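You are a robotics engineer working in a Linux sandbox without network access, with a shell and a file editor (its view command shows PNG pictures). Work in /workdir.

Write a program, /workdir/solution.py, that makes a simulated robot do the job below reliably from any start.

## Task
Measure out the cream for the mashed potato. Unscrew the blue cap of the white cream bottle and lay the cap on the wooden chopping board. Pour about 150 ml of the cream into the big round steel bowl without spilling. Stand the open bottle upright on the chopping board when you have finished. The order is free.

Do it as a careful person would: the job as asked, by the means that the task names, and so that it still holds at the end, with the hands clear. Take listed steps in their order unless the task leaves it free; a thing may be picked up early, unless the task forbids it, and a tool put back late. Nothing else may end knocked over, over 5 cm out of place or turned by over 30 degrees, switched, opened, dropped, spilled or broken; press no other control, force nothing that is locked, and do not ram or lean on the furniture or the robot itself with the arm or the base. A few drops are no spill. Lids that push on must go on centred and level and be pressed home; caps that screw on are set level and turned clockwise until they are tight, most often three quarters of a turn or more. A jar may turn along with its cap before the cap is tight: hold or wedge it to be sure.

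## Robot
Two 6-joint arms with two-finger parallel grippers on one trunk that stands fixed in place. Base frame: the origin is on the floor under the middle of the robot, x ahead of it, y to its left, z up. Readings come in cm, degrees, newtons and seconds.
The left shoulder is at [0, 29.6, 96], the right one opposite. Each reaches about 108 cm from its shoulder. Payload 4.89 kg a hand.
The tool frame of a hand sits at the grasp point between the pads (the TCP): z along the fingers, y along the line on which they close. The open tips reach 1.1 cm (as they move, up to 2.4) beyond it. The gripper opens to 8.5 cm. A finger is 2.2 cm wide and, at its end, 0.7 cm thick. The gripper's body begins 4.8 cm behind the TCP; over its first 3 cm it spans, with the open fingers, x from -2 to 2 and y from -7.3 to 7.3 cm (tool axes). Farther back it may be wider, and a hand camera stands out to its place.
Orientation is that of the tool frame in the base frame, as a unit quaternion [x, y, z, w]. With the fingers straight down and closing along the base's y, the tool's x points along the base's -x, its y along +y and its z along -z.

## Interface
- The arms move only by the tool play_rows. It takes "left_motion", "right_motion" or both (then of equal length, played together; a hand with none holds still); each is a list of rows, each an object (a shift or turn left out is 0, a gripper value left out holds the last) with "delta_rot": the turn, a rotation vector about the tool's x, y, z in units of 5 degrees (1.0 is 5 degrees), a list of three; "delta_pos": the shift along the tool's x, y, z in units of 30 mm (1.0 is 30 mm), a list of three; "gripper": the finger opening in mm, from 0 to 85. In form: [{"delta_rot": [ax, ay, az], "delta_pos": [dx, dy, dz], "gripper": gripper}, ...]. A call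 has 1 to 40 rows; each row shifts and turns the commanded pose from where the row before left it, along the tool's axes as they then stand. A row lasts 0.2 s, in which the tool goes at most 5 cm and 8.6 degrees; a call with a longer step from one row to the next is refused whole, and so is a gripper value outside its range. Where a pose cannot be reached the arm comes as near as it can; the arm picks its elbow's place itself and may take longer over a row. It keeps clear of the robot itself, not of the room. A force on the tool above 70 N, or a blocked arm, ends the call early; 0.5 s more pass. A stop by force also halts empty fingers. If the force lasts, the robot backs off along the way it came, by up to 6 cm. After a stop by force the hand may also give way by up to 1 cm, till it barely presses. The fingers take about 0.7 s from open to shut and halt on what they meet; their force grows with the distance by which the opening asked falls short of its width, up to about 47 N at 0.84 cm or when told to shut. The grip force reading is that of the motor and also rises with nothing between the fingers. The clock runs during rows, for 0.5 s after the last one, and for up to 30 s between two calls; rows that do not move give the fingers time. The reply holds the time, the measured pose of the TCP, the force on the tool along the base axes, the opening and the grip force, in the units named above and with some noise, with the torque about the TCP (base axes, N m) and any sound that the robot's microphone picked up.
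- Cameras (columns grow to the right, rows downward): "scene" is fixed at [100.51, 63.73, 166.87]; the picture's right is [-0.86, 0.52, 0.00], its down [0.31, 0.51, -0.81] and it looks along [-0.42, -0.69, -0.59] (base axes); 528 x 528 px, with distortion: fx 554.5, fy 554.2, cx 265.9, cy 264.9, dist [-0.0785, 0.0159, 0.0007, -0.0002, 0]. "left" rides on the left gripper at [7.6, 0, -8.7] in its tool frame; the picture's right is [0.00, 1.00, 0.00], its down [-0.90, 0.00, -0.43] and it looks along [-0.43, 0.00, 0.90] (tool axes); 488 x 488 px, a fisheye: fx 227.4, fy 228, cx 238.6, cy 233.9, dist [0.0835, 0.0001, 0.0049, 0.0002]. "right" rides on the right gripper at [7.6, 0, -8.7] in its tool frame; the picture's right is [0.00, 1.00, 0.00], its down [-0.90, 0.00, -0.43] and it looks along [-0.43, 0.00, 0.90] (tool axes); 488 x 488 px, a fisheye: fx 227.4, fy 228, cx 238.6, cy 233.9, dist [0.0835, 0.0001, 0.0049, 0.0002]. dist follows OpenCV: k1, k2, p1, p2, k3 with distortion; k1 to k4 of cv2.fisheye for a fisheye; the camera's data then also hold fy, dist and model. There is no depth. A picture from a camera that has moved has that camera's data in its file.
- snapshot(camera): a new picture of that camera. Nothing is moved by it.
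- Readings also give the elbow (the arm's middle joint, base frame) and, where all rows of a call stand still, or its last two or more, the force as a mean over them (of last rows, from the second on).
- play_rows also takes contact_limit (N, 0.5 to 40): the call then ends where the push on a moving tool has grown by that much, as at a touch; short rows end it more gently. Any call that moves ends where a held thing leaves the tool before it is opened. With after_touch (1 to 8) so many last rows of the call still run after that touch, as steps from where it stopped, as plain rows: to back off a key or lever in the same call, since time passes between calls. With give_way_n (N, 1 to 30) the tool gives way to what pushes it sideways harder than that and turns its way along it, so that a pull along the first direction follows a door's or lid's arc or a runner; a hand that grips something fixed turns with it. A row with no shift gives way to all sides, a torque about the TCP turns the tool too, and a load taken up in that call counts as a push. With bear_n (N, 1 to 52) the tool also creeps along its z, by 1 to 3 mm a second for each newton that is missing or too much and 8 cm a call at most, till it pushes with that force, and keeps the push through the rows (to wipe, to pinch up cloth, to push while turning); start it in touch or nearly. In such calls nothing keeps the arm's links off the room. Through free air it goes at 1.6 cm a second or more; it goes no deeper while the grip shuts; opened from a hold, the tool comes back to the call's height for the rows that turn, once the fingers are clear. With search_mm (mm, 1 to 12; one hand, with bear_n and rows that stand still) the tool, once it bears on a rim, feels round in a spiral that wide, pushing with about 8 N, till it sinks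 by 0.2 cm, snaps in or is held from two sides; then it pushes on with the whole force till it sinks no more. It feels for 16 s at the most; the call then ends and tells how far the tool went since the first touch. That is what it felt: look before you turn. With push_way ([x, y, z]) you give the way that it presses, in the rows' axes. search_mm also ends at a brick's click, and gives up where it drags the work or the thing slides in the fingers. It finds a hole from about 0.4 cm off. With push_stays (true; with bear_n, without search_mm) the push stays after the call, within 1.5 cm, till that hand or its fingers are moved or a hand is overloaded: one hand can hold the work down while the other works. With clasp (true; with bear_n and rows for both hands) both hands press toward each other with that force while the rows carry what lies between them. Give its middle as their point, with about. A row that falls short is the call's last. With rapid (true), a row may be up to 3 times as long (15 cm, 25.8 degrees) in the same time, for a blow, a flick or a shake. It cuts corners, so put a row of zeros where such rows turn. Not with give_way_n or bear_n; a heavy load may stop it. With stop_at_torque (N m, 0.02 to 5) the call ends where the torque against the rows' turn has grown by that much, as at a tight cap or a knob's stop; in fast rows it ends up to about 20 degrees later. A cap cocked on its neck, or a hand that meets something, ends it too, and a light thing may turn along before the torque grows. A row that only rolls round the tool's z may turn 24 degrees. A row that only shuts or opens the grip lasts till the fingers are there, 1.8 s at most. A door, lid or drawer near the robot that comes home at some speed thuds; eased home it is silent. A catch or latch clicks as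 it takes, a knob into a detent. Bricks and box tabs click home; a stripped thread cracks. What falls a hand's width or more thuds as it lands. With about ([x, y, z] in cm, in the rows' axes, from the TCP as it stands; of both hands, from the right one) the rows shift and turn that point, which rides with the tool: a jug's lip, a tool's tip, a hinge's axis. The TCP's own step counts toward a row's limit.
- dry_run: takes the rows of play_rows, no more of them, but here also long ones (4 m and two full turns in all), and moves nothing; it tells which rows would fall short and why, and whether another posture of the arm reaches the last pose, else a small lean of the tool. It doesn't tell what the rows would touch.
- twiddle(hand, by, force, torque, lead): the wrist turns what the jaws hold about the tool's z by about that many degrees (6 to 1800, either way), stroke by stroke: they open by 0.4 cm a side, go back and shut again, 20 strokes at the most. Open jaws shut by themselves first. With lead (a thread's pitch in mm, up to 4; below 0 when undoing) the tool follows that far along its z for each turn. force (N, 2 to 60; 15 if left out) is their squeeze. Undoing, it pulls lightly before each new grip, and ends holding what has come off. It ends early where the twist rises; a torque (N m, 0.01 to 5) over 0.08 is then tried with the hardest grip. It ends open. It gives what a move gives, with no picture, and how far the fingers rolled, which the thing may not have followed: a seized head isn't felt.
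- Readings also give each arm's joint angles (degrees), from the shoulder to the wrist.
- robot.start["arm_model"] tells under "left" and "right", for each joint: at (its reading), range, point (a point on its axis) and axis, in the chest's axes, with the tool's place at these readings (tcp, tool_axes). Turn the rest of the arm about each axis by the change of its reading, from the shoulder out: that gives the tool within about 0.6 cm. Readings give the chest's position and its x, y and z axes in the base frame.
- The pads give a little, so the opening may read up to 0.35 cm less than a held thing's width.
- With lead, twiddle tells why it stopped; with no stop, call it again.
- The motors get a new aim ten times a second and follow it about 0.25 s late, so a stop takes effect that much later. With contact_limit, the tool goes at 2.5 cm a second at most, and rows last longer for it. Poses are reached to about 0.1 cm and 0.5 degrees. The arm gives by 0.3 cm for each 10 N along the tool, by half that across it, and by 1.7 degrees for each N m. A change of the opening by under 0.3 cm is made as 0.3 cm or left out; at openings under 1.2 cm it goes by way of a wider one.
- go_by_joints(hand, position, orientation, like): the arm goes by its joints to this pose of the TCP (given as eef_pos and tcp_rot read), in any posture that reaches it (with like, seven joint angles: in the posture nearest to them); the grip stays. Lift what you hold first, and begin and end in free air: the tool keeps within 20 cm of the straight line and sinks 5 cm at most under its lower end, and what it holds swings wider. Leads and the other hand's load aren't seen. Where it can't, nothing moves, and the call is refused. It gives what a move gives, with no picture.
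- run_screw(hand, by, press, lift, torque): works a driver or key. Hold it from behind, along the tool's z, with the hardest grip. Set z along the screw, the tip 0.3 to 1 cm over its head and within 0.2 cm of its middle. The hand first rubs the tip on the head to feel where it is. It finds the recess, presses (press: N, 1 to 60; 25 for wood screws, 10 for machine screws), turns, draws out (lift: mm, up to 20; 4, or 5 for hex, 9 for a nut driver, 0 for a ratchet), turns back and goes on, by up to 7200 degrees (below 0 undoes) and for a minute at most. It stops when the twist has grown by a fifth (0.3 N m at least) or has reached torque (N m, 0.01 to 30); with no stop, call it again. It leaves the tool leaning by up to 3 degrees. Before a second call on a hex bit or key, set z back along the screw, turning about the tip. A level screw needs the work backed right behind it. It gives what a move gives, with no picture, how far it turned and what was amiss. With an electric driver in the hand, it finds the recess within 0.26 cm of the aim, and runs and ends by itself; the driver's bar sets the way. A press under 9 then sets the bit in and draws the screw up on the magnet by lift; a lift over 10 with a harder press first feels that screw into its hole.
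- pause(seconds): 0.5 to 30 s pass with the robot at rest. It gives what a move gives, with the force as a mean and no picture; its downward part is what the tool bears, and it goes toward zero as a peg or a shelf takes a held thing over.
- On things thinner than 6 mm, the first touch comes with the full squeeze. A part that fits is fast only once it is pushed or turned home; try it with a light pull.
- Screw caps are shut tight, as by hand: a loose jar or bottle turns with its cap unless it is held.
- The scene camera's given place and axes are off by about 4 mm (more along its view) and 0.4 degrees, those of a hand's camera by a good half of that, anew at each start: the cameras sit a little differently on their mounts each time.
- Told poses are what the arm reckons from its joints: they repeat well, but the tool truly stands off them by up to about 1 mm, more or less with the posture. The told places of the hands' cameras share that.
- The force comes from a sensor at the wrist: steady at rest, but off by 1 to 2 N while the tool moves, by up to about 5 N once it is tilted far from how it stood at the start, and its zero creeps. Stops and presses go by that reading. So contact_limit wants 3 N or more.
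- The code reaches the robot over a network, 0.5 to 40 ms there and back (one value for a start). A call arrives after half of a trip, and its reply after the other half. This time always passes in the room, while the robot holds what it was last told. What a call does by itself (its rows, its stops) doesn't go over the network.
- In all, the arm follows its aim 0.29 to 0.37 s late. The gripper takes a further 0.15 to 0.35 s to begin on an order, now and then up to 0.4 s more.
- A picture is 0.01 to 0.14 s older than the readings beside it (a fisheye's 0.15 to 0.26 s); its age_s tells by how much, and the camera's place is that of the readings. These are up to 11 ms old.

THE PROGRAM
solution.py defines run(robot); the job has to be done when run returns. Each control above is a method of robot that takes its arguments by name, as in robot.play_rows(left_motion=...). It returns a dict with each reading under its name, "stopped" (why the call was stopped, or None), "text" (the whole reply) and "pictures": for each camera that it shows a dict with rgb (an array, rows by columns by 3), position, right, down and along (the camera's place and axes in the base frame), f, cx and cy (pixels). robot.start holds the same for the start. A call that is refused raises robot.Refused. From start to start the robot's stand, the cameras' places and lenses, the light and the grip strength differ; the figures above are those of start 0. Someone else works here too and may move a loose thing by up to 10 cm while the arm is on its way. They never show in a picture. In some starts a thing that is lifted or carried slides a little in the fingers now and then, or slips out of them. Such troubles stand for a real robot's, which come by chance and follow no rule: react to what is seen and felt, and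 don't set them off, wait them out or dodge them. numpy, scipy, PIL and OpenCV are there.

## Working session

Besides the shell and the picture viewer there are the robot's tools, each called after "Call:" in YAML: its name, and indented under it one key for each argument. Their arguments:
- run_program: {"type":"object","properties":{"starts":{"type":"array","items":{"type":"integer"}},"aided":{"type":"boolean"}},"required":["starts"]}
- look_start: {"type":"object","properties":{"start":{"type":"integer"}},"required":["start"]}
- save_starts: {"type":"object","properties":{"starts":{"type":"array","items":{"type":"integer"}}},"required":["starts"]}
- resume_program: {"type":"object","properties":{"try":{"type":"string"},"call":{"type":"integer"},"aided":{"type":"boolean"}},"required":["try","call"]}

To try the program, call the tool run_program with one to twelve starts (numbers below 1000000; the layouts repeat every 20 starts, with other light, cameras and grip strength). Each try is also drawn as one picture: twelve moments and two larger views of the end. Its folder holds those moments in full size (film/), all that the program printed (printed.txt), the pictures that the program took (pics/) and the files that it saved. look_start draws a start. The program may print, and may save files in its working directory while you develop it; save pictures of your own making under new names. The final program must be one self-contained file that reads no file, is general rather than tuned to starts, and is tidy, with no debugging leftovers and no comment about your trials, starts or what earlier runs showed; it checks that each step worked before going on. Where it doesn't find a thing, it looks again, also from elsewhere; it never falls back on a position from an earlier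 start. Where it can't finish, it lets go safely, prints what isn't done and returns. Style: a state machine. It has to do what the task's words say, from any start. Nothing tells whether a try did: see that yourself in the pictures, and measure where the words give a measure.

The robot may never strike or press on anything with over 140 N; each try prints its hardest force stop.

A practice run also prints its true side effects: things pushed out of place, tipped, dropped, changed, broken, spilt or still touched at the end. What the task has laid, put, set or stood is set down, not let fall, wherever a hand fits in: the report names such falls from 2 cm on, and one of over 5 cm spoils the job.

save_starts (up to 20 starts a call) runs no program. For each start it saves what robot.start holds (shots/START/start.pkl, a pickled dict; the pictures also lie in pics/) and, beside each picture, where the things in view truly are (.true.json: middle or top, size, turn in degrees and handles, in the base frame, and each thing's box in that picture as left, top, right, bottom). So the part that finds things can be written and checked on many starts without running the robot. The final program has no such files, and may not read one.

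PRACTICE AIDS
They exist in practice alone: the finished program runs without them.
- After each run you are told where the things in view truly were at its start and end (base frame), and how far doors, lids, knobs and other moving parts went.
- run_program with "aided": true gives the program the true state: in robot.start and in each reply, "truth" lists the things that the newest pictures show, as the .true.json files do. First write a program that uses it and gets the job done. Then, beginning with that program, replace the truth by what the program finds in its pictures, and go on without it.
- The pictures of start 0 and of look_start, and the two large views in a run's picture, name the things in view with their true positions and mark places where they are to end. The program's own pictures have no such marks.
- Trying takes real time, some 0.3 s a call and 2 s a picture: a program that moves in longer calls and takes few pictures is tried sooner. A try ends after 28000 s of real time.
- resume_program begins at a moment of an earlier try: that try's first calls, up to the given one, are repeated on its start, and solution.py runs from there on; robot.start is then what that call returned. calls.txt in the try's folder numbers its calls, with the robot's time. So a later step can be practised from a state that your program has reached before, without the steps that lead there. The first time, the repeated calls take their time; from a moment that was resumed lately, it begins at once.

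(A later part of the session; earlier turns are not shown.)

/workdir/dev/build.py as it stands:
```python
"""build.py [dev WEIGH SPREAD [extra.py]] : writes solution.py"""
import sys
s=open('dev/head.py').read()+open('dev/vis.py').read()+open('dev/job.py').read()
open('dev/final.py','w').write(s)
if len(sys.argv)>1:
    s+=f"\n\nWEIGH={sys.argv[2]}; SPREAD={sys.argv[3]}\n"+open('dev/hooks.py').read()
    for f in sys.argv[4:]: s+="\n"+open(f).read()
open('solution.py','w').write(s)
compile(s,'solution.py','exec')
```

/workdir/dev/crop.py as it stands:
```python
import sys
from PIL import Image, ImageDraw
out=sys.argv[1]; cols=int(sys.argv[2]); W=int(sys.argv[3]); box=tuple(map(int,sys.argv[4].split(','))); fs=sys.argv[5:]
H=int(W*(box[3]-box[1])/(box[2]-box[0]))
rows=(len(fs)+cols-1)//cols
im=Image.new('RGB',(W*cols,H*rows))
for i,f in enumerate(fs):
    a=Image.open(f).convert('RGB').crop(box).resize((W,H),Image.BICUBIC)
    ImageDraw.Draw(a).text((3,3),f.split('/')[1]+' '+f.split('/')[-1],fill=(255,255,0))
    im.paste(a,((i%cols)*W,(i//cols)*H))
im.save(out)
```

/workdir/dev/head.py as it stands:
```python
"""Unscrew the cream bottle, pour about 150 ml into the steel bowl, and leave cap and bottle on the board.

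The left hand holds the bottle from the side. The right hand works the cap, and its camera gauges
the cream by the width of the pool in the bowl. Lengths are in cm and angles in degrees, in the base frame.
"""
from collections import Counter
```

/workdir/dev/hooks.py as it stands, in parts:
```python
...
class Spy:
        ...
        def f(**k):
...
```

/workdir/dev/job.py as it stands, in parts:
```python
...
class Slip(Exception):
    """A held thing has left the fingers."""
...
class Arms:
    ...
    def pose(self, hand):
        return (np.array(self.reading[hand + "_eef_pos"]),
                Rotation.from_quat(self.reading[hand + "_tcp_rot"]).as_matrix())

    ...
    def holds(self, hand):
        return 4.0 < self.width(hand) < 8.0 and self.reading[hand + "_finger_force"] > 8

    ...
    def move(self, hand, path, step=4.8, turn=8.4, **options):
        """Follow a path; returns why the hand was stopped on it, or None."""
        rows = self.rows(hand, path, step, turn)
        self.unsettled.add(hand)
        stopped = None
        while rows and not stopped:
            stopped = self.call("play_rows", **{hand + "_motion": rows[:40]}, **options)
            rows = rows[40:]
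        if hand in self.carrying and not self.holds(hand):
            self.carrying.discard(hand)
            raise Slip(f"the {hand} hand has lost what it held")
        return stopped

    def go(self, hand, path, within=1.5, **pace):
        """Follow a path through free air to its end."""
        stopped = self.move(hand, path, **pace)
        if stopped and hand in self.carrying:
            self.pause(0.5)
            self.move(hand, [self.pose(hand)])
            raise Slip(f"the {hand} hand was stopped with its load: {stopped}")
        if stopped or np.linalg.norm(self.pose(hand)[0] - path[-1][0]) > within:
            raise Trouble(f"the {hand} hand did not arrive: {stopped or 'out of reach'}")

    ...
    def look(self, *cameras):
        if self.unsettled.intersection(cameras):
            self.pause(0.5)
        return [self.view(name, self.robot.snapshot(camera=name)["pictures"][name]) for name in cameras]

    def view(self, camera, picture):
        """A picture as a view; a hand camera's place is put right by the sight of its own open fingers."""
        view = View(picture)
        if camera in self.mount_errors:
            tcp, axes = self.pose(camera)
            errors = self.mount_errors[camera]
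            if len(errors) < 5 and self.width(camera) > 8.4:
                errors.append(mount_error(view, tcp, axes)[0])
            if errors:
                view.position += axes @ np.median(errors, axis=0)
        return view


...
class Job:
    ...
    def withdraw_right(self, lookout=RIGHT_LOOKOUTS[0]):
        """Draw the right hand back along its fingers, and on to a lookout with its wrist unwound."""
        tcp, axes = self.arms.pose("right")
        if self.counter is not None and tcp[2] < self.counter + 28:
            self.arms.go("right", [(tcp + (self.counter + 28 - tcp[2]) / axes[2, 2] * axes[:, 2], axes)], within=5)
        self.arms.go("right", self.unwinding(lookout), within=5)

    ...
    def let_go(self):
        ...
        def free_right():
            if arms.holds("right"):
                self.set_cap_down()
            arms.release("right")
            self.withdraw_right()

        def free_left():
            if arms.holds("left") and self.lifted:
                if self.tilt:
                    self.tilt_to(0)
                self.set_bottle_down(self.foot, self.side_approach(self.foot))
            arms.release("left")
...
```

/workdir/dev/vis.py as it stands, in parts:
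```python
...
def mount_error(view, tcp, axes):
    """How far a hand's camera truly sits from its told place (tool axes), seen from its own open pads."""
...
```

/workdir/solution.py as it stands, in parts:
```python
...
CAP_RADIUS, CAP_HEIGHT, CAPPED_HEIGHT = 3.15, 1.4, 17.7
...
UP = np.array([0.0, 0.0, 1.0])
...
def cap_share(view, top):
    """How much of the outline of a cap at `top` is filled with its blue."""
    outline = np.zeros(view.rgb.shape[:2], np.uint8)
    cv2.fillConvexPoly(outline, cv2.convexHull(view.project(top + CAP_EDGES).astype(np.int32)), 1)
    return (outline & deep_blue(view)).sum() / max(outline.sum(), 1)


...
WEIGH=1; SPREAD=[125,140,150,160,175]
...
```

```bash
cd /workdir && grep -h -i -E "STOP|lift" runs/005_start1/printed.txt runs/005_start5/printed.txt | cut -c1-220; python - <<'E'
s=open('dev/job.py').read()
s=s.replace('''        if hand in self.carrying and not self.holds(hand):
            self.carrying.discard(hand)
''','''        if stopped and hand in self.carrying:
            self.pause(0.5)
        if hand in self.carrying and not self.holds(hand):
            self.carrying.discard(hand)
''')
s=s.replace('''        if stopped and hand in self.carrying:
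            self.pause(0.5)
            self.move(hand, [self.pose(hand)])
            raise Slip(f"the {hand} hand was stopped with its load: {stopped}")
''','''        if stopped and hand in self.carrying:
            raise Slip(f"the {hand} hand was stopped with its load: {stopped}")
''')
s=s.replace('''        self.withdraw_right()
        tcp, axes = arms.pose("left")
        self.lifted = True
''','''        self.withdraw_right()
        if not self.capped and cap_share(arms.look("left")[0], self.foot + CAPPED_HEIGHT * UP) > 0.2:
            self.capped = True
            return self.plan
        tcp, axes = arms.pose("left")
        self.lifted = True
''')
open('dev/job.py','w').write(s)
E
python dev/build.py dev 1 "[125,140,150,160,175]"
cat > dev/mock.py <<'E'
# smoke test of the first states with the saved start pictures (no physics)
import sys,pickle,os,numpy as np
from scipy.spatial.transform import Rotation as Rot
os.makedirs('/tmp/mock',exist_ok=True); src=open('/workdir/solution.py').read(); os.chdir('/tmp/mock')
class M:
    class Refused(Exception): pass
    def __init__(s):
        s.start=pickle.load(open('/workdir/shots/0/start.pkl','rb')); s.r={k:v for k,v in s.start.items() if k!='pictures'}; s.r['stopped']=None; s.r['left_mean force']=[0,0,0]
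    def play_rows(s,contact_limit=None,**k):
        s.r=dict(s.r,stopped=None)
        for key,rows in k.items():
            h=key[:-7]; p=np.array(s.r[h+'_eef_pos']); R=Rot.from_quat(s.r[h+'_tcp_rot']); assert 1<=len(rows)<=40
            for w in rows:
                dp=np.array(w.get('delta_pos',[0,0,0]))*3; dr=np.array(w.get('delta_rot',[0,0,0]))*5
                assert np.linalg.norm(dp)<=5 and np.linalg.norm(dr)<=8.6,(dp,dr)
                p=p+R.apply(dp); R=R*Rot.from_rotvec(dr,degrees=True)
                if 'gripper' in w: s.r[h+'_width']=8.5 if w['gripper'] else 6.8; s.r[h+'_finger_force']=0 if w['gripper'] else 40
            s.r[h+'_eef_pos']=list(p); s.r[h+'_tcp_rot']=list(R.as_quat())
            if contact_limit==4: s.r['stopped']='touch'
        return s.r
    def pause(s,seconds): return dict(s.r,stopped=None)
    def dry_run(s,**k): return {'text':''}
    def twiddle(s,**k): s.r=dict(s.r,right_width=6.3,right_finger_force=40); return s.r
    def go_by_joints(s,hand,position,orientation,like): s.r=dict(s.r,left_eef_pos=position,left_tcp_rot=orientation); return s.r
    def snapshot(s,camera): return {'pictures':{camera:s.start['pictures'][camera]},'stopped':None}
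g={}; exec(src,g)
g['cap_share']=lambda *a:0
g['fit_bottle']=lambda v,guess,axes,reach:(guess+([0,0,2] if reach[0]==4 else 0),0.8)
g['fit_rim']=lambda v,r:np.array([68,22,102.])
import itertools; c=itertools.count(); g['pool_area']=lambda *a:60; g['pool_radius']=lambda *a:(6+0.2*next(c),0.9)
fb=g['find_bowl']; g['find_bowl']=lambda v,a,r,c:fb(v,a,r,c)
g['run'](M())
E
timeout 500 python dev/mock.py; grep -v play_rows /tmp/mock/trace.txt | head -70 | cut -c1-200
```

```text
{'stopped': None, 'text': 'right hand would fall short: row 1 (row 1: joint 3 at its end (1 is at the shoulder); short by 17.6 cm and 4.0 degrees; no clear posture reaches the last pose from here)', 'right hand would fal
  T lift cream bottle ((60.8, -3.5, 98.7), 65.0, 0) -> ((60.8, -3.5, 98.8), 69.0, 0)
  T lift cream cap ((60.8, -3.5, 107.0), 65.0, 0) -> ((60.8, -3.5, 107.2), 69.0, 0)
lift t 16.1 L [60.8, -3.5, 100.94] 6.92 [-1.6, 0.3, 1.4]
STOP play_rows stopped in row 2 (left hand): the force on the tool changed by as much as was asked; the commanded pose now lies on the row's line, as far along as the tool got
{'stopped': None, 'text': 'right hand would fall short: row 1 (row 1: joint 3 at its end (1 is at the shoulder); short by 17.6 cm and 4.0 degrees; no clear posture reaches the last pose from here)', 'right hand would fal
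  T lift cream bottle ((60.8, -3.6, 98.7), 65.0, 0) -> ((61.0, -3.6, 98.7), 70.0, 0)
  T lift cream cap ((60.8, -3.6, 107.0), 65.0, 0) -> ((61.0, -3.6, 107.0), 70.0, 0)
lift t 15.6 L [60.83, -3.51, 101.05] 6.84 [4.3, -0.7, -2.8]
STOP play_rows stopped in row 2 (left hand): the force on the tool changed by as much as was asked; the commanded pose now lies on the row's line, as far along as the tool got
Giving up: the step 'lay_cap' keeps failing
Not done: lay the cap on the board; pour about 150 ml. The bowl holds about 184 ml.
survey take_bottle unscrew lay_cap lift_bottle aim lift_bottle aim pour measure stand_bottle check fetch_cap lay_cap check fetch_cap lay_cap check fetch_cap lay_cap check fetch_cap lay_cap check fetch_cap lay_cap check fetch_cap | t 0.0 target 150 tilt 65.2 weights [[0, 0], [0, 0]]
    > mount_error (array([ 0.31,  0.08, -0.2 ]), np.float64(0.67959255987321)) (0.12s)
    > mount_error (array([-0.35, -0.03,  0.52]), np.float64(0.6795521643299445)) (0.09s)
STATE survey 0 0 09:03:21
  3 0.0 pause 0.5
  4 0.0 snapshot right
    > mount_error (array([-2.87,  0.24,  0.14]), np.float64(0.2759804097918962)) (0.09s)
  5 0.0 snapshot left
    > mount_error (array([-0.72,  0.75,  0.79]), np.float64(0.3001884618005873)) (0.09s)
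  6 0.0 snapshot scene
    > locate_cap [ 66.25  -8.83 108.35] (0.04s)
  8 0.0 pause 0.5
  9 0.0 snapshot right
    > mount_error (array([-0.7 ,  0.79, -1.02]), np.float64(0.1298361221234859)) (0.12s)
  10 0.0 snapshot scene
    > locate_cap [ 66.15  -8.62 108.26] (0.04s)
    > find_bowl (array([ 68.45,  20.98, 102.36]), 0.3495604627552567) (0.08s)
    > find_bowl (array([ 66.95,  22.48, 102.36]), 0.7055163534945286) (0.08s)
    > find_bowl (array([ 68.45,  21.88, 102.36]), 0.9321535802701247) (0.08s)
    > find_board (array([ 68.15, -35.12,  93.86]), array([0.05, 1.  , 0.  ]), 0.6956928372383118) (0.22s)
    > find_board (array([ 66.65, -33.12,  93.86]), array([0.05, 1.  , 0.  ]), 0.740635335445404) (0.22s)
    > find_board (array([ 68.65, -35.62,  93.86]), array([0.05, 1.  , 0.  ]), 0.7057539820671082) (0.21s)
  11 0.0 go_by_joints left [48.0, 8.0, 122.0] w 8.51 0.1 F [0.0, 0.0, 0.0] 
STATE take_bottle 11 0.0 09:03:22
  13 0.0 pause 0.5
  14 0.0 snapshot right
    > mount_error (array([ 0.43, -0.78, -0.31]), np.float64(0.12115826935732323)) (0.08s)
  15 0.0 snapshot scene
    > find_bowl (array([ 67.55,  21.58, 102.36]), 0.3602245521527345) (0.08s)
    > find_bowl (array([ 68.45,  21.88, 102.36]), 0.9321535802701247) (0.08s)
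    > find_mills [array([ 53.55, -12.42, 105.16])] (0.02s)
    > find_mills [array([ 73.75,  -7.42, 105.16]), array([ 80.95,  -8.02, 105.16]), array([ 82.55,  -3.02, 105.16]), array([ 75.75,  -2.42, 105.16])] (0.03s)
  17 0.0 pause 0.5
  18 0.0 snapshot right
    > mount_error (array([ 0.43, -0.78, -0.31]), np.float64(0.12115826935732323)) (0.08s)
  19 0.0 snapshot left
    > mount_error (array([0.32, 0.52, 0.7 ]), np.float64(0.05995412140003862)) (0.08s)
  20 0.0 snapshot scene
    > locate_cap [ 66.15  -8.72 108.25] (0.04s)
  22 0.0 pause 0.5
  23 0.0 snapshot right
  24 0.0 snapshot left
    > mount_error (array([-0.35, -0.59, -1.43]), np.float64(0.07788137032768308)) (0.09s)
  25 0.0 snapshot scene
    > locate_cap [ 66.15  -8.72 108.25] (0.04s)
  27 0.0 pause 0.5
  28 0.0 snapshot right
  29 0.0 snapshot left
    > mount_error (array([ 1.44, -0.93, -2.25]), np.float64(0.17396281071719066)) (0.09s)
  30 0.0 snapshot scene
    > locate_cap [ 66.15  -8.72 108.25] (0.04s)
  32 0.0 pause 0.5
  33 0.0 snapshot right
  34 0.0 snapshot left
  35 0.0 snapshot scene
    > locate_cap [ 66.15  -8.72 108.25] (0.04s)
STATE unscrew 36 0.0 09:03:23
  37 dry_run 
  39 0.0 pause 0.5
  40 0.0 snapshot right
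  41 0.0 snapshot left
    > locate_cap [ 67.18  -8.4  107.41] (0.01s)
  44 0.0 twiddle right [np.float64(67.18030810759782), np.float64(-8.397166528251017), np.float64(107.2096276011859)] w 6.3 40 F [0.0, 0.0, 0.0] 
  47 0.0 snapshot left
STATE lay_cap 47 0.0 09:03:23
  48 0.0 pause 0.5
  49 0.0 snapshot right
  50 0.0 snapshot scene
    > find_board (array([ 67.15, -35.22,  93.85]), array([0.05, 1.  , 0.  ]), 0.7061978578567505) (0.22s)
    > find_board (array([ 68.65, -35.72,  93.85]), array([0.05, 1.  , 0.  ]), 0.7058042287826538) (0.22s)
  55 0.0 pause 0.5
```

```bash
cd /workdir && python - <<'E'
s=open('dev/job.py').read()
s=s.replace('''                errors.append(mount_error(view, tcp, axes)[0])
''','''                error, score = mount_error(view, tcp, axes)
                if score > 0.4:
                    errors.append(error)
''')
open('dev/job.py','w').write(s)
E
python dev/build.py dev 1 "[125,140,150,160,175]"
```

```text
(no output)
```

Call:
run_program:
  starts: [1,2,3,4,5,6,7,8,9,10,11,12]
  aided: true

```text
start 1: the program ran to its end; ended at 227 s after 185 calls; force stops 0; side effects: none; picture: runs/006_start1/film.png
truly, at the start (base frame, cm): cream bottle middle [60.8, -3.5, 98.7], turned 65.0 degrees; steel mixing bowl middle [63.0, 27.0, 95.9], turned 90.0 degrees; chopping board top [63.0, -29.8, 93.2], turned 90.0 degrees; cream cap middle [60.8, -3.5, 107.0], turned 65.0 degrees; salt mill head middle [68.5, -2.0, 102.2], turned to 0.0 degrees (shut 0.0, open 360.0); salt mill middle [68.5, -2.0, 94.9], turned 90.0 degrees; end-grain chopping board middle [63.0, -29.8, 91.6], turned 87.0 degrees; pepper mill head middle [75.8, -2.8, 102.2], turned to 0.0 degrees (shut 0.0, open 360.0)
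truly, at the end (base frame, cm): cream bottle middle [60.0, -22.1, 102.0], turned 53.0 degrees; steel mixing bowl middle [63.0, 27.0, 95.9], turned 90.0 degrees; chopping board top [63.0, -29.8, 93.2], turned 90.0 degrees; salt mill head middle [68.5, -2.0, 102.2], turned to 0.0 degrees (shut 0.0, open 360.0); end-grain chopping board middle [63.0, -29.8, 91.6], turned 88.0 degrees; salt mill middle [68.5, -2.0, 94.9], turned 90.0 degrees; cream cap middle [59.9, -37.8, 94.0], turned -102.0 degrees; pepper mill head middle [75.8, -2.8, 102.2], turned to 0.0 degrees (shut 0.0, open 360.0); pepper mill middle [75.8, -2.8, 94.9], turned 90.0 degrees; butter block middle [65.0, -58.2, 93.2]
truly, parts that move: salt mill head turns from 0 (shut) to 360 (open) degrees: 0 at the start, 0 to 0 on the way, 0 at the end; pepper mill head turns from 0 (shut) to 360 (open) degrees: 0 at the start, 0 to 0 on the way, 0 at the end
Not done: pour about 150 ml. The bowl holds about 191 ml.
survey take_bottle unscrew lay_cap lift_bottle aim lift_bottle aim pour measure stand_bottle check | t 227.4 target 150 tilt 83.9 weights [[4.09, 4.19], [2.37, 2.31]]

start 2: the program ran to its end; ended at 228 s after 195 calls; force stops 0; side effects: none; picture: runs/006_start2/film.png
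truly, at the start (base frame, cm): cream bottle middle [70.8, -3.5, 98.7], turned 65.0 degrees; steel mixing bowl middle [73.0, 27.0, 95.9], turned 90.0 degrees; chopping board top [73.0, -29.8, 93.2], turned 90.0 degrees; cream cap middle [70.8, -3.5, 107.0], turned 65.0 degrees; salt mill head middle [78.5, -2.0, 102.2], turned to 0.0 degrees (shut 0.0, open 360.0)
truly, at the end (base frame, cm): cream bottle middle [69.7, -21.7, 102.0], turned 57.0 degrees; steel mixing bowl middle [73.0, 27.0, 95.9], turned 90.0 degrees; chopping board top [73.0, -29.8, 93.2], turned 90.0 degrees; salt mill head middle [78.5, -2.0, 102.2], turned to 0.0 degrees (shut 0.0, open 360.0); end-grain chopping board middle [73.0, -29.8, 91.6], turned 88.0 degrees; salt mill middle [78.5, -2.0, 94.9], turned 90.0 degrees; cream cap middle [70.9, -37.4, 94.0], turned -114.0 degrees; pepper mill head middle [85.8, -2.8, 102.2], turned to 0.0 degrees (shut 0.0, open 360.0); pepper mill middle [85.8, -2.8, 94.9], turned 90.0 degrees
truly, parts that move: salt mill head turns from 0 (shut) to 360 (open) degrees: 0 at the start, 0 to 0 on the way, 0 at the end; pepper mill head turns from 0 (shut) to 360 (open) degrees: 0 at the start, 0 to 0 on the way, 0 at the end
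Not done: pour about 150 ml. The bowl holds about 15 ml.
survey take_bottle unscrew lay_cap lift_bottle aim lift_bottle aim pour measure stand_bottle check | t 228.1 target 175 tilt 100.0 weights [[3.65, 4.03], [0.51, 0.53]]

start 3: the program ran to its end; ended at 228 s after 183 calls; force stops 0; side effects: none; picture: runs/006_start3/film.png
truly, at the start (base frame, cm): cream bottle middle [65.8, -3.5, 98.7], turned 65.0 degrees; steel mixing bowl middle [68.0, 27.0, 95.9], turned 90.0 degrees; chopping board top [68.0, -29.8, 93.2], turned 90.0 degrees; cream cap middle [65.8, -3.5, 107.0], turned 65.0 degrees
truly, at the end (base frame, cm): cream bottle middle [65.6, -22.0, 102.0], turned 55.0 degrees; steel mixing bowl middle [68.0, 27.0, 95.9], turned 90.0 degrees; chopping board top [68.0, -29.8, 93.2], turned 90.0 degrees; salt mill head middle [73.5, -2.0, 102.2], turned to 0.0 degrees (shut 0.0, open 360.0); end-grain chopping board middle [68.0, -29.8, 91.6], turned 88.0 degrees; salt mill middle [73.5, -2.0, 94.9], turned 90.0 degrees; cream cap middle [65.6, -37.8, 94.0], turned -106.0 degrees; pepper mill head middle [80.8, -2.8, 102.2], turned to 0.0 degrees (shut 0.0, open 360.0); pepper mill middle [80.8, -2.8, 94.9], turned 90.0 degrees
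truly, parts that move: salt mill head turns from 0 (shut) to 360 (open) degrees: 0 at the start, 0 to 0 on the way, 0 at the end; pepper mill head turns from 0 (shut) to 360 (open) degrees: 0 at the start, 0 to 0 on the way, 0 at the end
Not done: pour about 150 ml. The bowl holds about 198 ml.
survey take_bottle unscrew lay_cap lift_bottle aim lift_bottle aim pour measure stand_bottle check | t 228.0 target 140 tilt 83.0 weights [[4.34, 4.16], [2.3, 2.5]]

start 4: the program ran to its end; ended at 230 s after 204 calls; force stops 0; side effects: none; picture: runs/006_start4/film.png
truly, at the start (base frame, cm): cream bottle middle [65.8, -8.5, 98.7], turned 65.0 degrees; steel mixing bowl middle [68.0, 22.0, 95.9], turned 90.0 degrees; chopping board top [68.0, -34.8, 93.2], turned 90.0 degrees; cream cap middle [65.8, -8.5, 107.0], turned 65.0 degrees
truly, at the end (base frame, cm): cream bottle middle [65.1, -27.3, 102.0], turned 54.0 degrees; steel mixing bowl middle [68.0, 22.0, 95.9], turned 90.0 degrees; chopping board top [68.0, -34.8, 93.2], turned 90.0 degrees; salt mill head middle [73.5, -7.0, 102.2], turned to 0.0 degrees (shut 0.0, open 360.0); end-grain chopping board middle [68.0, -34.8, 91.6], turned 88.0 degrees; salt mill middle [73.5, -7.0, 94.9], turned 90.0 degrees; cream cap middle [65.0, -42.9, 94.0], turned -118.0 degrees; pepper mill head middle [80.8, -7.8, 102.2], turned to 0.0 degrees (shut 0.0, open 360.0); pepper mill middle [80.8, -7.8, 94.9], turned 90.0 degrees
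truly, parts that move: salt mill head turns from 0 (shut) to 360 (open) degrees: 0 at the start, 0 to 0 on the way, 0 at the end; pepper mill head turns from 0 (shut) to 360 (open) degrees: 0 at the start, 0 to 0 on the way, 0 at the end
Not done: pour about 150 ml. The bowl holds about 226 ml.
survey take_bottle unscrew lay_cap lift_bottle aim lift_bottle aim pour measure stand_bottle check | t 230.3 target 175 tilt 85.4 weights [[4.74, 4.26], [2.76, 1.28]]

start 5: the program ran to its end; ended at 300 s after 287 calls; force stops 0; side effects: none; picture: runs/006_start5/film.png
truly, at the start (base frame, cm): cream bottle middle [60.8, -3.5, 98.7], turned 65.0 degrees; steel mixing bowl middle [63.0, 27.0, 95.9], turned 90.0 degrees; chopping board top [63.0, -29.8, 93.2], turned 90.0 degrees; cream cap middle [60.8, -3.5, 107.0], turned 65.0 degrees; salt mill head middle [68.5, -2.0, 102.2], turned to 0.0 degrees (shut 0.0, open 360.0); salt mill middle [68.5, -2.0, 94.9], turned 90.0 degrees
truly, at the end (base frame, cm): cream bottle middle [61.9, -22.4, 102.0], turned 67.0 degrees; steel mixing bowl middle [63.0, 27.0, 95.9], turned 90.0 degrees; chopping board top [63.0, -29.8, 93.2], turned 90.0 degrees; salt mill head middle [68.5, -2.0, 102.2], turned to 0.0 degrees (shut 0.0, open 360.0); end-grain chopping board middle [63.0, -29.8, 91.6], turned 88.0 degrees; salt mill middle [68.5, -2.0, 94.9], turned 90.0 degrees; pepper mill head middle [75.8, -2.8, 102.2], turned to 0.0 degrees (shut 0.0, open 360.0); cream cap middle [60.9, -37.9, 94.0], turned -116.0 degrees; pepper mill middle [75.8, -2.8, 94.9], turned 90.0 degrees; butter block middle [65.0, -58.2, 93.2]
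truly, parts that move: salt mill head turns from 0 (shut) to 360 (open) degrees: 0 at the start, 0 to 0 on the way, 0 at the end; pepper mill head turns from 0 (shut) to 360 (open) degrees: 0 at the start, 0 to 0 on the way, 0 at the end
Not done: pour about 150 ml. The bowl holds about 177 ml.
survey take_bottle unscrew lay_cap lift_bottle take_bottle take_bottle lift_bottle take_bottle lift_bottle aim lift_bottle aim pour measure stand_bottle check | t 300.1 target 140 tilt 79.8 weights [[4.17, 4.04], [3.17, 2.5]]

start 6: the program ran to its end; ended at 230 s after 197 calls; force stops 0; side effects: none; picture: runs/006_start6/film.png
truly, at the start (base frame, cm): cream bottle middle [70.8, -3.5, 98.7], turned 65.0 degrees; steel mixing bowl middle [73.0, 27.0, 95.9], turned 90.0 degrees; chopping board top [73.0, -29.8, 93.2], turned 90.0 degrees; cream cap middle [70.8, -3.5, 107.0], turned 65.0 degrees
truly, at the end (base frame, cm): cream bottle middle [70.2, -22.2, 102.0], turned 56.0 degrees; steel mixing bowl middle [73.0, 27.0, 95.9], turned 90.0 degrees; chopping board top [73.0, -29.8, 93.2], turned 90.0 degrees; salt mill head middle [78.5, -2.0, 102.2], turned to 0.0 degrees (shut 0.0, open 360.0); end-grain chopping board middle [73.0, -29.8, 91.6], turned 88.0 degrees; salt mill middle [78.5, -2.0, 94.9], turned 90.0 degrees; cream cap middle [70.4, -38.3, 94.0], turned -114.0 degrees; pepper mill head middle [85.8, -2.8, 102.2], turned to 0.0 degrees (shut 0.0, open 360.0); pepper mill middle [85.8, -2.8, 94.9], turned 90.0 degrees
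truly, parts that move: salt mill head turns from 0 (shut) to 360 (open) degrees: 0 at the start, 0 to 0 on the way, 0 at the end; pepper mill head turns from 0 (shut) to 360 (open) degrees: 0 at the start, 0 to 0 on the way, 0 at the end
Not done: pour about 150 ml. The bowl holds about 13 ml.
survey take_bottle unscrew lay_cap lift_bottle aim lift_bottle aim pour measure stand_bottle check | t 230.3 target 125 tilt 101.1 weights [[3.34, 3.45], [0.48, 0.43]]

start 7: the program ran to its end; ended at 219 s after 187 calls; force stops 0; side effects: none; picture: runs/006_start7/film.png
truly, at the start (base frame, cm): cream bottle middle [65.8, -3.5, 98.7], turned 65.0 degrees; steel mixing bowl middle [68.0, 27.0, 95.9], turned 90.0 degrees; chopping board top [68.0, -29.8, 93.2], turned 90.0 degrees; cream cap middle [65.8, -3.5, 107.0], turned 65.0 degrees
truly, at the end (base frame, cm): cream bottle middle [65.2, -22.6, 102.0], turned 53.0 degrees; steel mixing bowl middle [68.0, 27.0, 95.9], turned 90.0 degrees; chopping board top [68.0, -29.8, 93.2], turned 90.0 degrees; salt mill head middle [73.5, -2.0, 102.2], turned to 0.0 degrees (shut 0.0, open 360.0); end-grain chopping board middle [68.0, -29.8, 91.6], turned 88.0 degrees; salt mill middle [73.5, -2.0, 94.9], turned 90.0 degrees; cream cap middle [64.5, -38.5, 94.0], turned -116.0 degrees; pepper mill head middle [80.8, -2.8, 102.2], turned to 0.0 degrees (shut 0.0, open 360.0); pepper mill middle [80.8, -2.8, 94.9], turned 90.0 degrees
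truly, parts that move: salt mill head turns from 0 (shut) to 360 (open) degrees: 0 at the start, 0 to 0 on the way, 0 at the end; pepper mill head turns from 0 (shut) to 360 (open) degrees: 0 at the start, 0 to 0 on the way, 0 at the end
Not done: pour about 150 ml. The bowl holds about 236 ml.
survey take_bottle unscrew lay_cap lift_bottle aim lift_bottle aim pour measure stand_bottle check | t 218.8 target 150 tilt 90.0 weights [[3.75, 3.55], [1.48, 1.47]]

start 8: the program ran to its end; ended at 248 s after 211 calls; force stops 0; side effects: none; picture: runs/006_start8/film.png
truly, at the start (base frame, cm): cream bottle middle [65.8, -8.5, 98.7], turned 65.0 degrees; steel mixing bowl middle [68.0, 22.0, 95.9], turned 90.0 degrees; chopping board top [68.0, -34.8, 93.2], turned 90.0 degrees; cream cap middle [65.8, -8.5, 107.0], turned 65.0 degrees; end-grain chopping board middle [68.0, -34.8, 91.6], turned 87.0 degrees; salt mill head middle [73.5, -7.0, 102.2], turned to 0.0 degrees (shut 0.0, open 360.0); salt mill middle [73.5, -7.0, 94.9], turned 90.0 degrees
truly, at the end (base frame, cm): cream bottle middle [65.3, -28.1, 102.0], turned 53.0 degrees; steel mixing bowl middle [68.0, 22.0, 95.9], turned 90.0 degrees; chopping board top [68.0, -34.8, 93.2], turned 90.0 degrees; salt mill head middle [73.5, -7.0, 102.2], turned to 0.0 degrees (shut 0.0, open 360.0); end-grain chopping board middle [68.0, -34.8, 91.6], turned 88.0 degrees; salt mill middle [73.5, -7.0, 94.9], turned 90.0 degrees; cream cap middle [66.3, -42.4, 94.0], turned -118.0 degrees; pepper mill head middle [80.8, -7.8, 102.2], turned to 0.0 degrees (shut 0.0, open 360.0); pepper mill middle [80.8, -7.8, 94.9], turned 90.0 degrees
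truly, parts that move: salt mill head turns from 0 (shut) to 360 (open) degrees: 0 at the start, 0 to 0 on the way, 0 at the end; pepper mill head turns from 0 (shut) to 360 (open) degrees: 0 at the start, 0 to 0 on the way, 0 at the end
All done. The bowl holds about 137 ml.
survey take_bottle unscrew lay_cap lift_bottle aim lift_bottle take_bottle lift_bottle aim pour measure stand_bottle check | t 247.8 target 125 tilt 81.8 weights [[3.91, 3.79], [2.62, 2.88]]

start 9: the program ran to its end; ended at 248 s after 217 calls; force stops 0; side effects: none; picture: runs/006_start9/film.png
truly, at the start (base frame, cm): cream bottle middle [60.8, -3.5, 98.7], turned 65.0 degrees; steel mixing bowl middle [63.0, 27.0, 95.9], turned 90.0 degrees; chopping board top [63.0, -29.8, 93.2], turned 90.0 degrees; cream cap middle [60.8, -3.5, 107.0], turned 65.0 degrees; end-grain chopping board middle [63.0, -29.8, 91.6], turned 87.0 degrees; salt mill head middle [68.5, -2.0, 102.2], turned to 0.0 degrees (shut 0.0, open 360.0)
truly, at the end (base frame, cm): cream bottle middle [62.8, -20.2, 102.0], turned 55.0 degrees; steel mixing bowl middle [63.0, 27.0, 95.9], turned 90.0 degrees; chopping board top [63.0, -29.8, 93.2], turned 90.0 degrees; salt mill head middle [68.5, -2.0, 102.2], turned to 0.0 degrees (shut 0.0, open 360.0); salt mill middle [68.5, -2.0, 94.9], turned 90.0 degrees; end-grain chopping board middle [63.0, -29.8, 91.6], turned 87.0 degrees; pepper mill head middle [75.8, -2.8, 102.2], turned to 0.0 degrees (shut 0.0, open 360.0); cream cap middle [60.6, -37.8, 94.0], turned -114.0 degrees; pepper mill middle [75.8, -2.8, 94.9], turned 90.0 degrees; butter block middle [65.0, -58.2, 93.2]
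truly, parts that move: salt mill head turns from 0 (shut) to 360 (open) degrees: 0 at the start, 0 to 0 on the way, 0 at the end; pepper mill head turns from 0 (shut) to 360 (open) degrees: 0 at the start, 0 to 0 on the way, 0 at the end
the left hand has lost what it held
Not done: pour about 150 ml. The bowl holds about 189 ml.
survey take_bottle unscrew lay_cap lift_bottle recover_bottle take_bottle lift_bottle aim lift_bottle aim pour measure stand_bottle check | t 248.0 target 150 tilt 86.2 weights [[3.64, 3.64], [1.85, 1.95]]

start 10: the program ran to its end; ended at 210 s after 175 calls; force stops 0; side effects: none; picture: runs/006_start10/film.png
truly, at the start (base frame, cm): cream bottle middle [70.8, -3.5, 98.7], turned 65.0 degrees; steel mixing bowl middle [73.0, 27.0, 95.9], turned 90.0 degrees; chopping board top [73.0, -29.8, 93.2], turned 90.0 degrees; cream cap middle [70.8, -3.5, 107.0], turned 65.0 degrees; salt mill head middle [78.5, -2.0, 102.2], turned to 0.0 degrees (shut 0.0, open 360.0)
truly, at the end (base frame, cm): cream bottle middle [72.8, -22.0, 102.0], turned 58.0 degrees; steel mixing bowl middle [73.0, 27.0, 95.9], turned 90.0 degrees; chopping board top [73.0, -29.8, 93.2], turned 90.0 degrees; salt mill head middle [78.5, -2.0, 102.2], turned to 0.0 degrees (shut 0.0, open 360.0); end-grain chopping board middle [73.0, -29.8, 91.6], turned 88.0 degrees; salt mill middle [78.5, -2.0, 94.9], turned 90.0 degrees; pepper mill head middle [85.8, -2.8, 102.2], turned to 0.0 degrees (shut 0.0, open 360.0); cream cap middle [79.7, -32.5, 94.0], turned -95.0 degrees; pepper mill middle [85.8, -2.8, 94.9], turned 90.0 degrees
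truly, parts that move: salt mill head turns from 0 (shut) to 360 (open) degrees: 0 at the start, 0 to 0 on the way, 0 at the end; pepper mill head turns from 0 (shut) to 360 (open) degrees: 0 at the start, 0 to 0 on the way, 0 at the end
the right hand has lost what it held
Not done: pour about 150 ml. The bowl holds about 181 ml.
survey take_bottle unscrew lay_cap lift_bottle aim lift_bottle aim pour measure stand_bottle check | t 210.2 target 140 tilt 80.5 weights [[4.41, 4.63], [4.04, 2.52]]

start 11: the program ran to its end; ended at 229 s after 189 calls; force stops 0; side effects: none; picture: runs/006_start11/film.png
truly, at the start (base frame, cm): cream bottle middle [65.8, -3.5, 98.7], turned 65.0 degrees; steel mixing bowl middle [68.0, 27.0, 95.9], turned 90.0 degrees; chopping board top [68.0, -29.8, 93.2], turned 90.0 degrees; cream cap middle [65.8, -3.5, 107.0], turned 65.0 degrees; salt mill head middle [73.5, -2.0, 102.2], turned to 0.0 degrees (shut 0.0, open 360.0)
truly, at the end (base frame, cm): cream bottle middle [66.2, -21.8, 102.0], turned 55.0 degrees; steel mixing bowl middle [68.0, 27.0, 95.9], turned 90.0 degrees; chopping board top [68.0, -29.8, 93.2], turned 90.0 degrees; salt mill head middle [73.5, -2.0, 102.2], turned to 0.0 degrees (shut 0.0, open 360.0); end-grain chopping board middle [68.0, -29.8, 91.6], turned 88.0 degrees; salt mill middle [73.5, -2.0, 94.9], turned 90.0 degrees; cream cap middle [65.4, -37.3, 94.0], turned -114.0 degrees; pepper mill head middle [80.8, -2.8, 102.2], turned to 0.0 degrees (shut 0.0, open 360.0); pepper mill middle [80.8, -2.8, 94.9], turned 90.0 degrees
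truly, parts that move: salt mill head turns from 0 (shut) to 360 (open) degrees: 0 at the start, 0 to 0 on the way, 0 at the end; pepper mill head turns from 0 (shut) to 360 (open) degrees: 0 at the start, 0 to 0 on the way, 0 at the end
Not done: pour about 150 ml. The bowl holds about 219 ml.
survey take_bottle unscrew lay_cap lift_bottle aim lift_bottle aim pour measure stand_bottle check | t 228.6 target 175 tilt 86.8 weights [[3.37, 3.77], [1.55, 1.32]]

start 12: the program ran to its end; ended at 222 s after 195 calls; force stops 0; side effects: none; picture: runs/006_start12/film.png
truly, at the start (base frame, cm): cream bottle middle [65.8, -8.5, 98.7], turned 65.0 degrees; steel mixing bowl middle [68.0, 22.0, 95.9], turned 90.0 degrees; chopping board top [68.0, -34.8, 93.2], turned 90.0 degrees; cream cap middle [65.8, -8.5, 107.0], turned 65.0 degrees; salt mill head middle [73.5, -7.0, 102.2], turned to 0.0 degrees (shut 0.0, open 360.0); salt mill middle [73.5, -7.0, 94.9], turned 90.0 degrees
truly, at the end (base frame, cm): cream bottle middle [65.6, -27.9, 102.0], turned 52.0 degrees; steel mixing bowl middle [68.0, 22.0, 95.9], turned 90.0 degrees; chopping board top [68.0, -34.8, 93.2], turned 90.0 degrees; salt mill head middle [73.5, -7.0, 102.2], turned to 0.0 degrees (shut 0.0, open 360.0); end-grain chopping board middle [68.0, -34.8, 91.6], turned 88.0 degrees; salt mill middle [73.5, -7.0, 94.9], turned 90.0 degrees; cream cap middle [65.6, -44.0, 94.0], turned -115.0 degrees; pepper mill head middle [80.8, -7.8, 102.2], turned to 0.0 degrees (shut 0.0, open 360.0); pepper mill middle [80.8, -7.8, 94.9], turned 90.0 degrees
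truly, parts that move: salt mill head turns from 0 (shut) to 360 (open) degrees: 0 at the start, 0 to 0 on the way, 0 at the end; pepper mill head turns from 0 (shut) to 360 (open) degrees: 0 at the start, 0 to 0 on the way, 0 at the end
Not done: pour about 150 ml. The bowl holds about 325 ml.
survey take_bottle unscrew lay_cap lift_bottle aim lift_bottle aim pour measure stand_bottle check | t 222.3 target 150 tilt 100.0 weights [[3.46, 3.4], [0.51, 0.5]]
```

```bash
cd /workdir
for s in 1 2 3 6 7 12; do echo == $s; grep -E "STATE (pour|measure|stand|check|survey)|GAUGE|pool_|WEIGH" runs/006_start$s/trace.txt | awk '/pool_area/{a=$3} /pool_radius/{r=$3 $4} /GAUGE/{printf "%s t%s %s A=%.0f %.18s V=%.0f | ", $2,$3,$4,a,r,$5; r=""; a=""} /STATE|WEIGH/{print}'; done
```

```text
== 1
STATE survey 0 0 09:07:31
WEIGH [4.09, 4.19]
STATE pour 105 144.4 09:14:15
107 t147.9 50.0 A=0  V=0 | 109 t148.9 52.5 A=0  V=0 | 111 t149.8 55.0 A=0  V=0 | 113 t150.8 57.5 A=3  V=1 | 115 t151.8 60.0 A=12  V=4 | 117 t152.7 62.5 A=9  V=3 | 119 t153.7 65.0 A=17  V=5 | 121 t154.6 67.5 A=13  V=4 | 123 t155.6 70.0 A=10  V=3 | 125 t156.5 72.5 A=24  V=7 | 127 t157.5 75.0 A=42  V=13 | 129 t158.4 77.5 A=53  V=16 | 131 t159.4 80.0 A=55  V=16 | 133 t160.3 82.5 A=56 (7.56650873260557, V=107 | 135 t161.3 83.4 A=0 (7.816942083307051 V=124 | 137 t162.2 83.9 A=0 (8.125375191240591 V=151 | STATE measure 138 163.6 09:23:41
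140 t165.6 67.9 A=0 (8.46295608362258, V=191 | 142 t166.7 67.9 A=0 (8.493512711415955 V=194 | 144 t167.7 67.9 A=0 (8.450910866015802 V=189 | STATE stand_bottle 144 167.7 09:24:03
WEIGH [2.37, 2.31]
STATE check 176 221.8 09:26:42
== 2
STATE survey 0 0 09:07:31
WEIGH [3.65, 4.03]
STATE pour 105 142.0 09:14:09
107 t145.5 50.0 A=0  V=0 | 109 t146.3 52.5 A=0  V=0 | 111 t147.2 55.0 A=0  V=0 | 113 t148.1 57.5 A=0  V=0 | 115 t149.0 60.0 A=0  V=0 | 117 t149.9 62.5 A=0  V=0 | 119 t150.8 65.0 A=0  V=0 | 121 t151.7 67.5 A=0  V=0 | 123 t152.6 70.0 A=0  V=0 | 125 t153.5 72.5 A=3  V=1 | 127 t154.4 75.0 A=12  V=4 | 129 t155.3 77.5 A=9  V=3 | 131 t156.2 80.0 A=10  V=3 | 133 t157.1 82.5 A=14  V=4 | 135 t157.9 85.0 A=17  V=5 | 137 t158.8 87.5 A=17  V=5 | 139 t159.7 90.0 A=17  V=5 | 141 t160.6 92.5 A=20  V=6 | 143 t161.5 95.0 A=19  V=6 | 145 t162.4 97.5 A=44  V=13 | 147 t163.3 100.0 A=45  V=13 | STATE measure 148 164.6 09:27:34
150 t166.6 84.0 A=49  V=15 | 152 t167.7 84.0 A=48  V=15 | 154 t168.8 84.0 A=48  V=14 | STATE stand_bottle 154 168.8 09:28:05
WEIGH [0.51, 0.53]
STATE check 186 222.2 09:30:54
== 3
STATE survey 0 0 09:04:57
WEIGH [4.34, 4.16]
STATE pour 105 145.5 09:11:47
107 t149.0 50.0 A=0  V=0 | 109 t150.0 52.5 A=0  V=0 | 111 t150.9 55.0 A=0  V=0 | 113 t151.9 57.5 A=0  V=0 | 115 t152.8 60.0 A=0  V=0 | 117 t153.8 62.5 A=0  V=0 | 119 t154.8 65.0 A=0  V=0 | 121 t155.7 67.5 A=0  V=0 | 123 t156.7 70.0 A=4  V=1 | 125 t157.6 72.5 A=21  V=6 | 127 t158.5 75.0 A=52  V=16 | 129 t159.5 77.5 A=38  V=11 | 131 t160.5 80.0 A=52  V=16 | 133 t161.5 82.5 A=56 (7.712820400087186 V=116 | 135 t162.4 83.0 A=0 (8.111301398156828 V=149 | STATE measure 136 163.8 09:20:47
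138 t165.8 67.0 A=0 (8.5434561635037,0 V=199 | 140 t166.9 67.0 A=0 (8.532330274163883 V=198 | 142 t168.0 67.0 A=0 (8.533520595786156 V=198 | STATE stand_bottle 142 168.0 09:21:17
WEIGH [2.3, 2.5]
STATE check 174 222.3 09:24:19
== 6
STATE survey 0 0 09:06:11
WEIGH [3.34, 3.45]
STATE pour 105 142.2 09:12:46
107 t145.7 50.0 A=0  V=0 | 109 t146.6 52.5 A=0  V=0 | 111 t147.5 55.0 A=0  V=0 | 113 t148.4 57.5 A=0  V=0 | 115 t149.3 60.0 A=0  V=0 | 117 t150.2 62.5 A=0  V=0 | 119 t151.1 65.0 A=0  V=0 | 121 t152.0 67.5 A=2  V=1 | 123 t152.9 70.0 A=0  V=0 | 125 t153.8 72.5 A=0  V=0 | 127 t154.8 75.0 A=0  V=0 | 129 t155.7 77.5 A=10  V=3 | 131 t156.6 79.9 A=24  V=7 | 133 t157.5 82.3 A=7  V=2 | 135 t158.4 84.7 A=16  V=5 | 137 t159.3 87.1 A=21  V=6 | 139 t160.2 89.5 A=19  V=6 | 141 t161.1 91.9 A=32  V=10 | 143 t162.1 94.2 A=24  V=7 | 145 t162.9 96.6 A=35  V=10 | 147 t163.9 98.9 A=37  V=11 | 149 t164.8 101.1 A=49  V=15 | STATE measure 150 166.1 09:25:26
152 t168.1 85.1 A=44  V=13 | 154 t169.1 85.1 A=17  V=5 | 156 t170.1 85.1 A=47  V=14 | STATE stand_bottle 156 170.1 09:26:10
WEIGH [0.48, 0.43]
STATE check 188 224.7 09:29:19
== 7
STATE survey 0 0 09:07:31
WEIGH [3.75, 3.55]
STATE pour 105 138.4 09:14:07
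107 t141.8 50.0 A=0  V=0 | 109 t142.7 52.5 A=0  V=0 | 111 t143.5 55.0 A=0  V=0 | 113 t144.3 57.5 A=0  V=0 | 115 t145.2 60.0 A=0  V=0 | 117 t146.0 62.5 A=0  V=0 | 119 t146.9 65.0 A=0  V=0 | 121 t147.7 67.5 A=0  V=0 | 123 t148.6 70.0 A=0  V=0 | 125 t149.4 72.5 A=0  V=0 | 127 t150.2 75.0 A=4  V=1 | 129 t151.1 77.5 A=31  V=9 | 131 t151.9 80.0 A=40  V=12 | 133 t152.8 82.5 A=47  V=14 | 135 t153.6 85.0 A=54  V=16 | 137 t154.5 87.5 A=48  V=14 | 139 t155.3 90.0 A=57 (8.201627504795717 V=160 | STATE measure 140 156.6 09:22:54
142 t158.6 74.0 A=0 (8.81867821634908, V=237 | 144 t159.6 74.0 A=0 (8.811347075215695 V=236 | 146 t160.7 74.0 A=0 (8.791342739976175 V=233 | STATE stand_bottle 146 160.7 09:23:34
WEIGH [1.48, 1.47]
STATE check 178 213.4 09:26:36
== 12
STATE survey 0 0 09:06:11
WEIGH [3.46, 3.4]
STATE pour 105 138.3 09:12:32
107 t141.7 50.0 A=0  V=0 | 109 t142.6 52.5 A=0  V=0 | 111 t143.4 55.0 A=0  V=0 | 113 t144.4 57.5 A=0  V=0 | 115 t145.3 60.0 A=0  V=0 | 117 t146.1 62.5 A=0  V=0 | 119 t146.9 65.0 A=0  V=0 | 121 t147.8 67.5 A=0  V=0 | 123 t148.6 70.0 A=0  V=0 | 125 t149.4 72.5 A=0  V=0 | 127 t150.3 75.0 A=6  V=2 | 129 t151.1 77.5 A=22  V=7 | 131 t152.0 80.0 A=33  V=10 | 133 t152.8 82.5 A=37  V=11 | 135 t153.6 85.0 A=43  V=13 | 137 t154.5 87.5 A=46  V=14 | 139 t155.3 90.0 A=45  V=14 | 141 t156.2 92.5 A=27  V=8 | 143 t157.0 95.0 A=32  V=10 | 145 t157.8 97.5 A=54  V=16 | 147 t158.7 100.0 A=44  V=13 | STATE measure 148 159.9 09:24:23
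150 t161.9 84.0 A=57 (9.488858823754253 V=328 | 152 t162.9 84.0 A=54  V=16 | 154 t164.0 84.0 A=57 (9.461429008726368 V=325 | STATE stand_bottle 154 164.0 09:25:05
WEIGH [0.51, 0.5]
STATE check 186 216.8 09:28:29
```

```bash
cd /workdir && cat > dev/data.py <<'E'
import pickle,glob,json,re,sys
import numpy as np
from PIL import Image
sys.path.insert(0,'/workdir/dev')
from scipy.spatial.transform import Rotation
def load(run):
    """list of calls: dict(n,name,args,rep,last(reading),file)"""
    L=pickle.load(open(f'{run}/log.pkl','rb')); fs=sorted(f for f in glob.glob(f'{run}/pics/*.png') if not f.split('/')[-1].startswith('000'))
    out=[]; last=None; i=0
    for n,(name,k,r) in enumerate(L,1):
        if 'left_eef_pos' in r: last=r
        d=dict(n=n,name=name,args=k,rep=r,last=last)
        if name=='snapshot': d['file']=fs[i]; assert k['camera'] in fs[i],(fs[i],k); i+=1
        out.append(d)
    return out
def picture(d):
    p=dict(d['rep']['pictures'][d['args']['camera']]); p['rgb']=np.array(Image.open(d['file']).convert('RGB')); return p
def gauges(run):
    """[(call dict, time, tilt, value)] of the gauge pictures"""
    C=load(run); out=[]
    for l in open(f'{run}/trace.txt'):
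        w=l.split()
        if w and w[0]=='GAUGE': out.append((C[int(w[1])-1],float(w[2]),float(w[3]),None if w[4]=='None' else float(w[4])))
    return out
E
python - <<'E'
import sys,os; sys.path.insert(0,'dev')
from data import *
fs=[gauges(f'runs/006_start{s}')[-1][0]['file'] for s in range(1,13)]
os.system('python dev/crop.py view/m.png 4 380 90,90,390,390 '+' '.join(fs))
E
```

```text
(no output)
```

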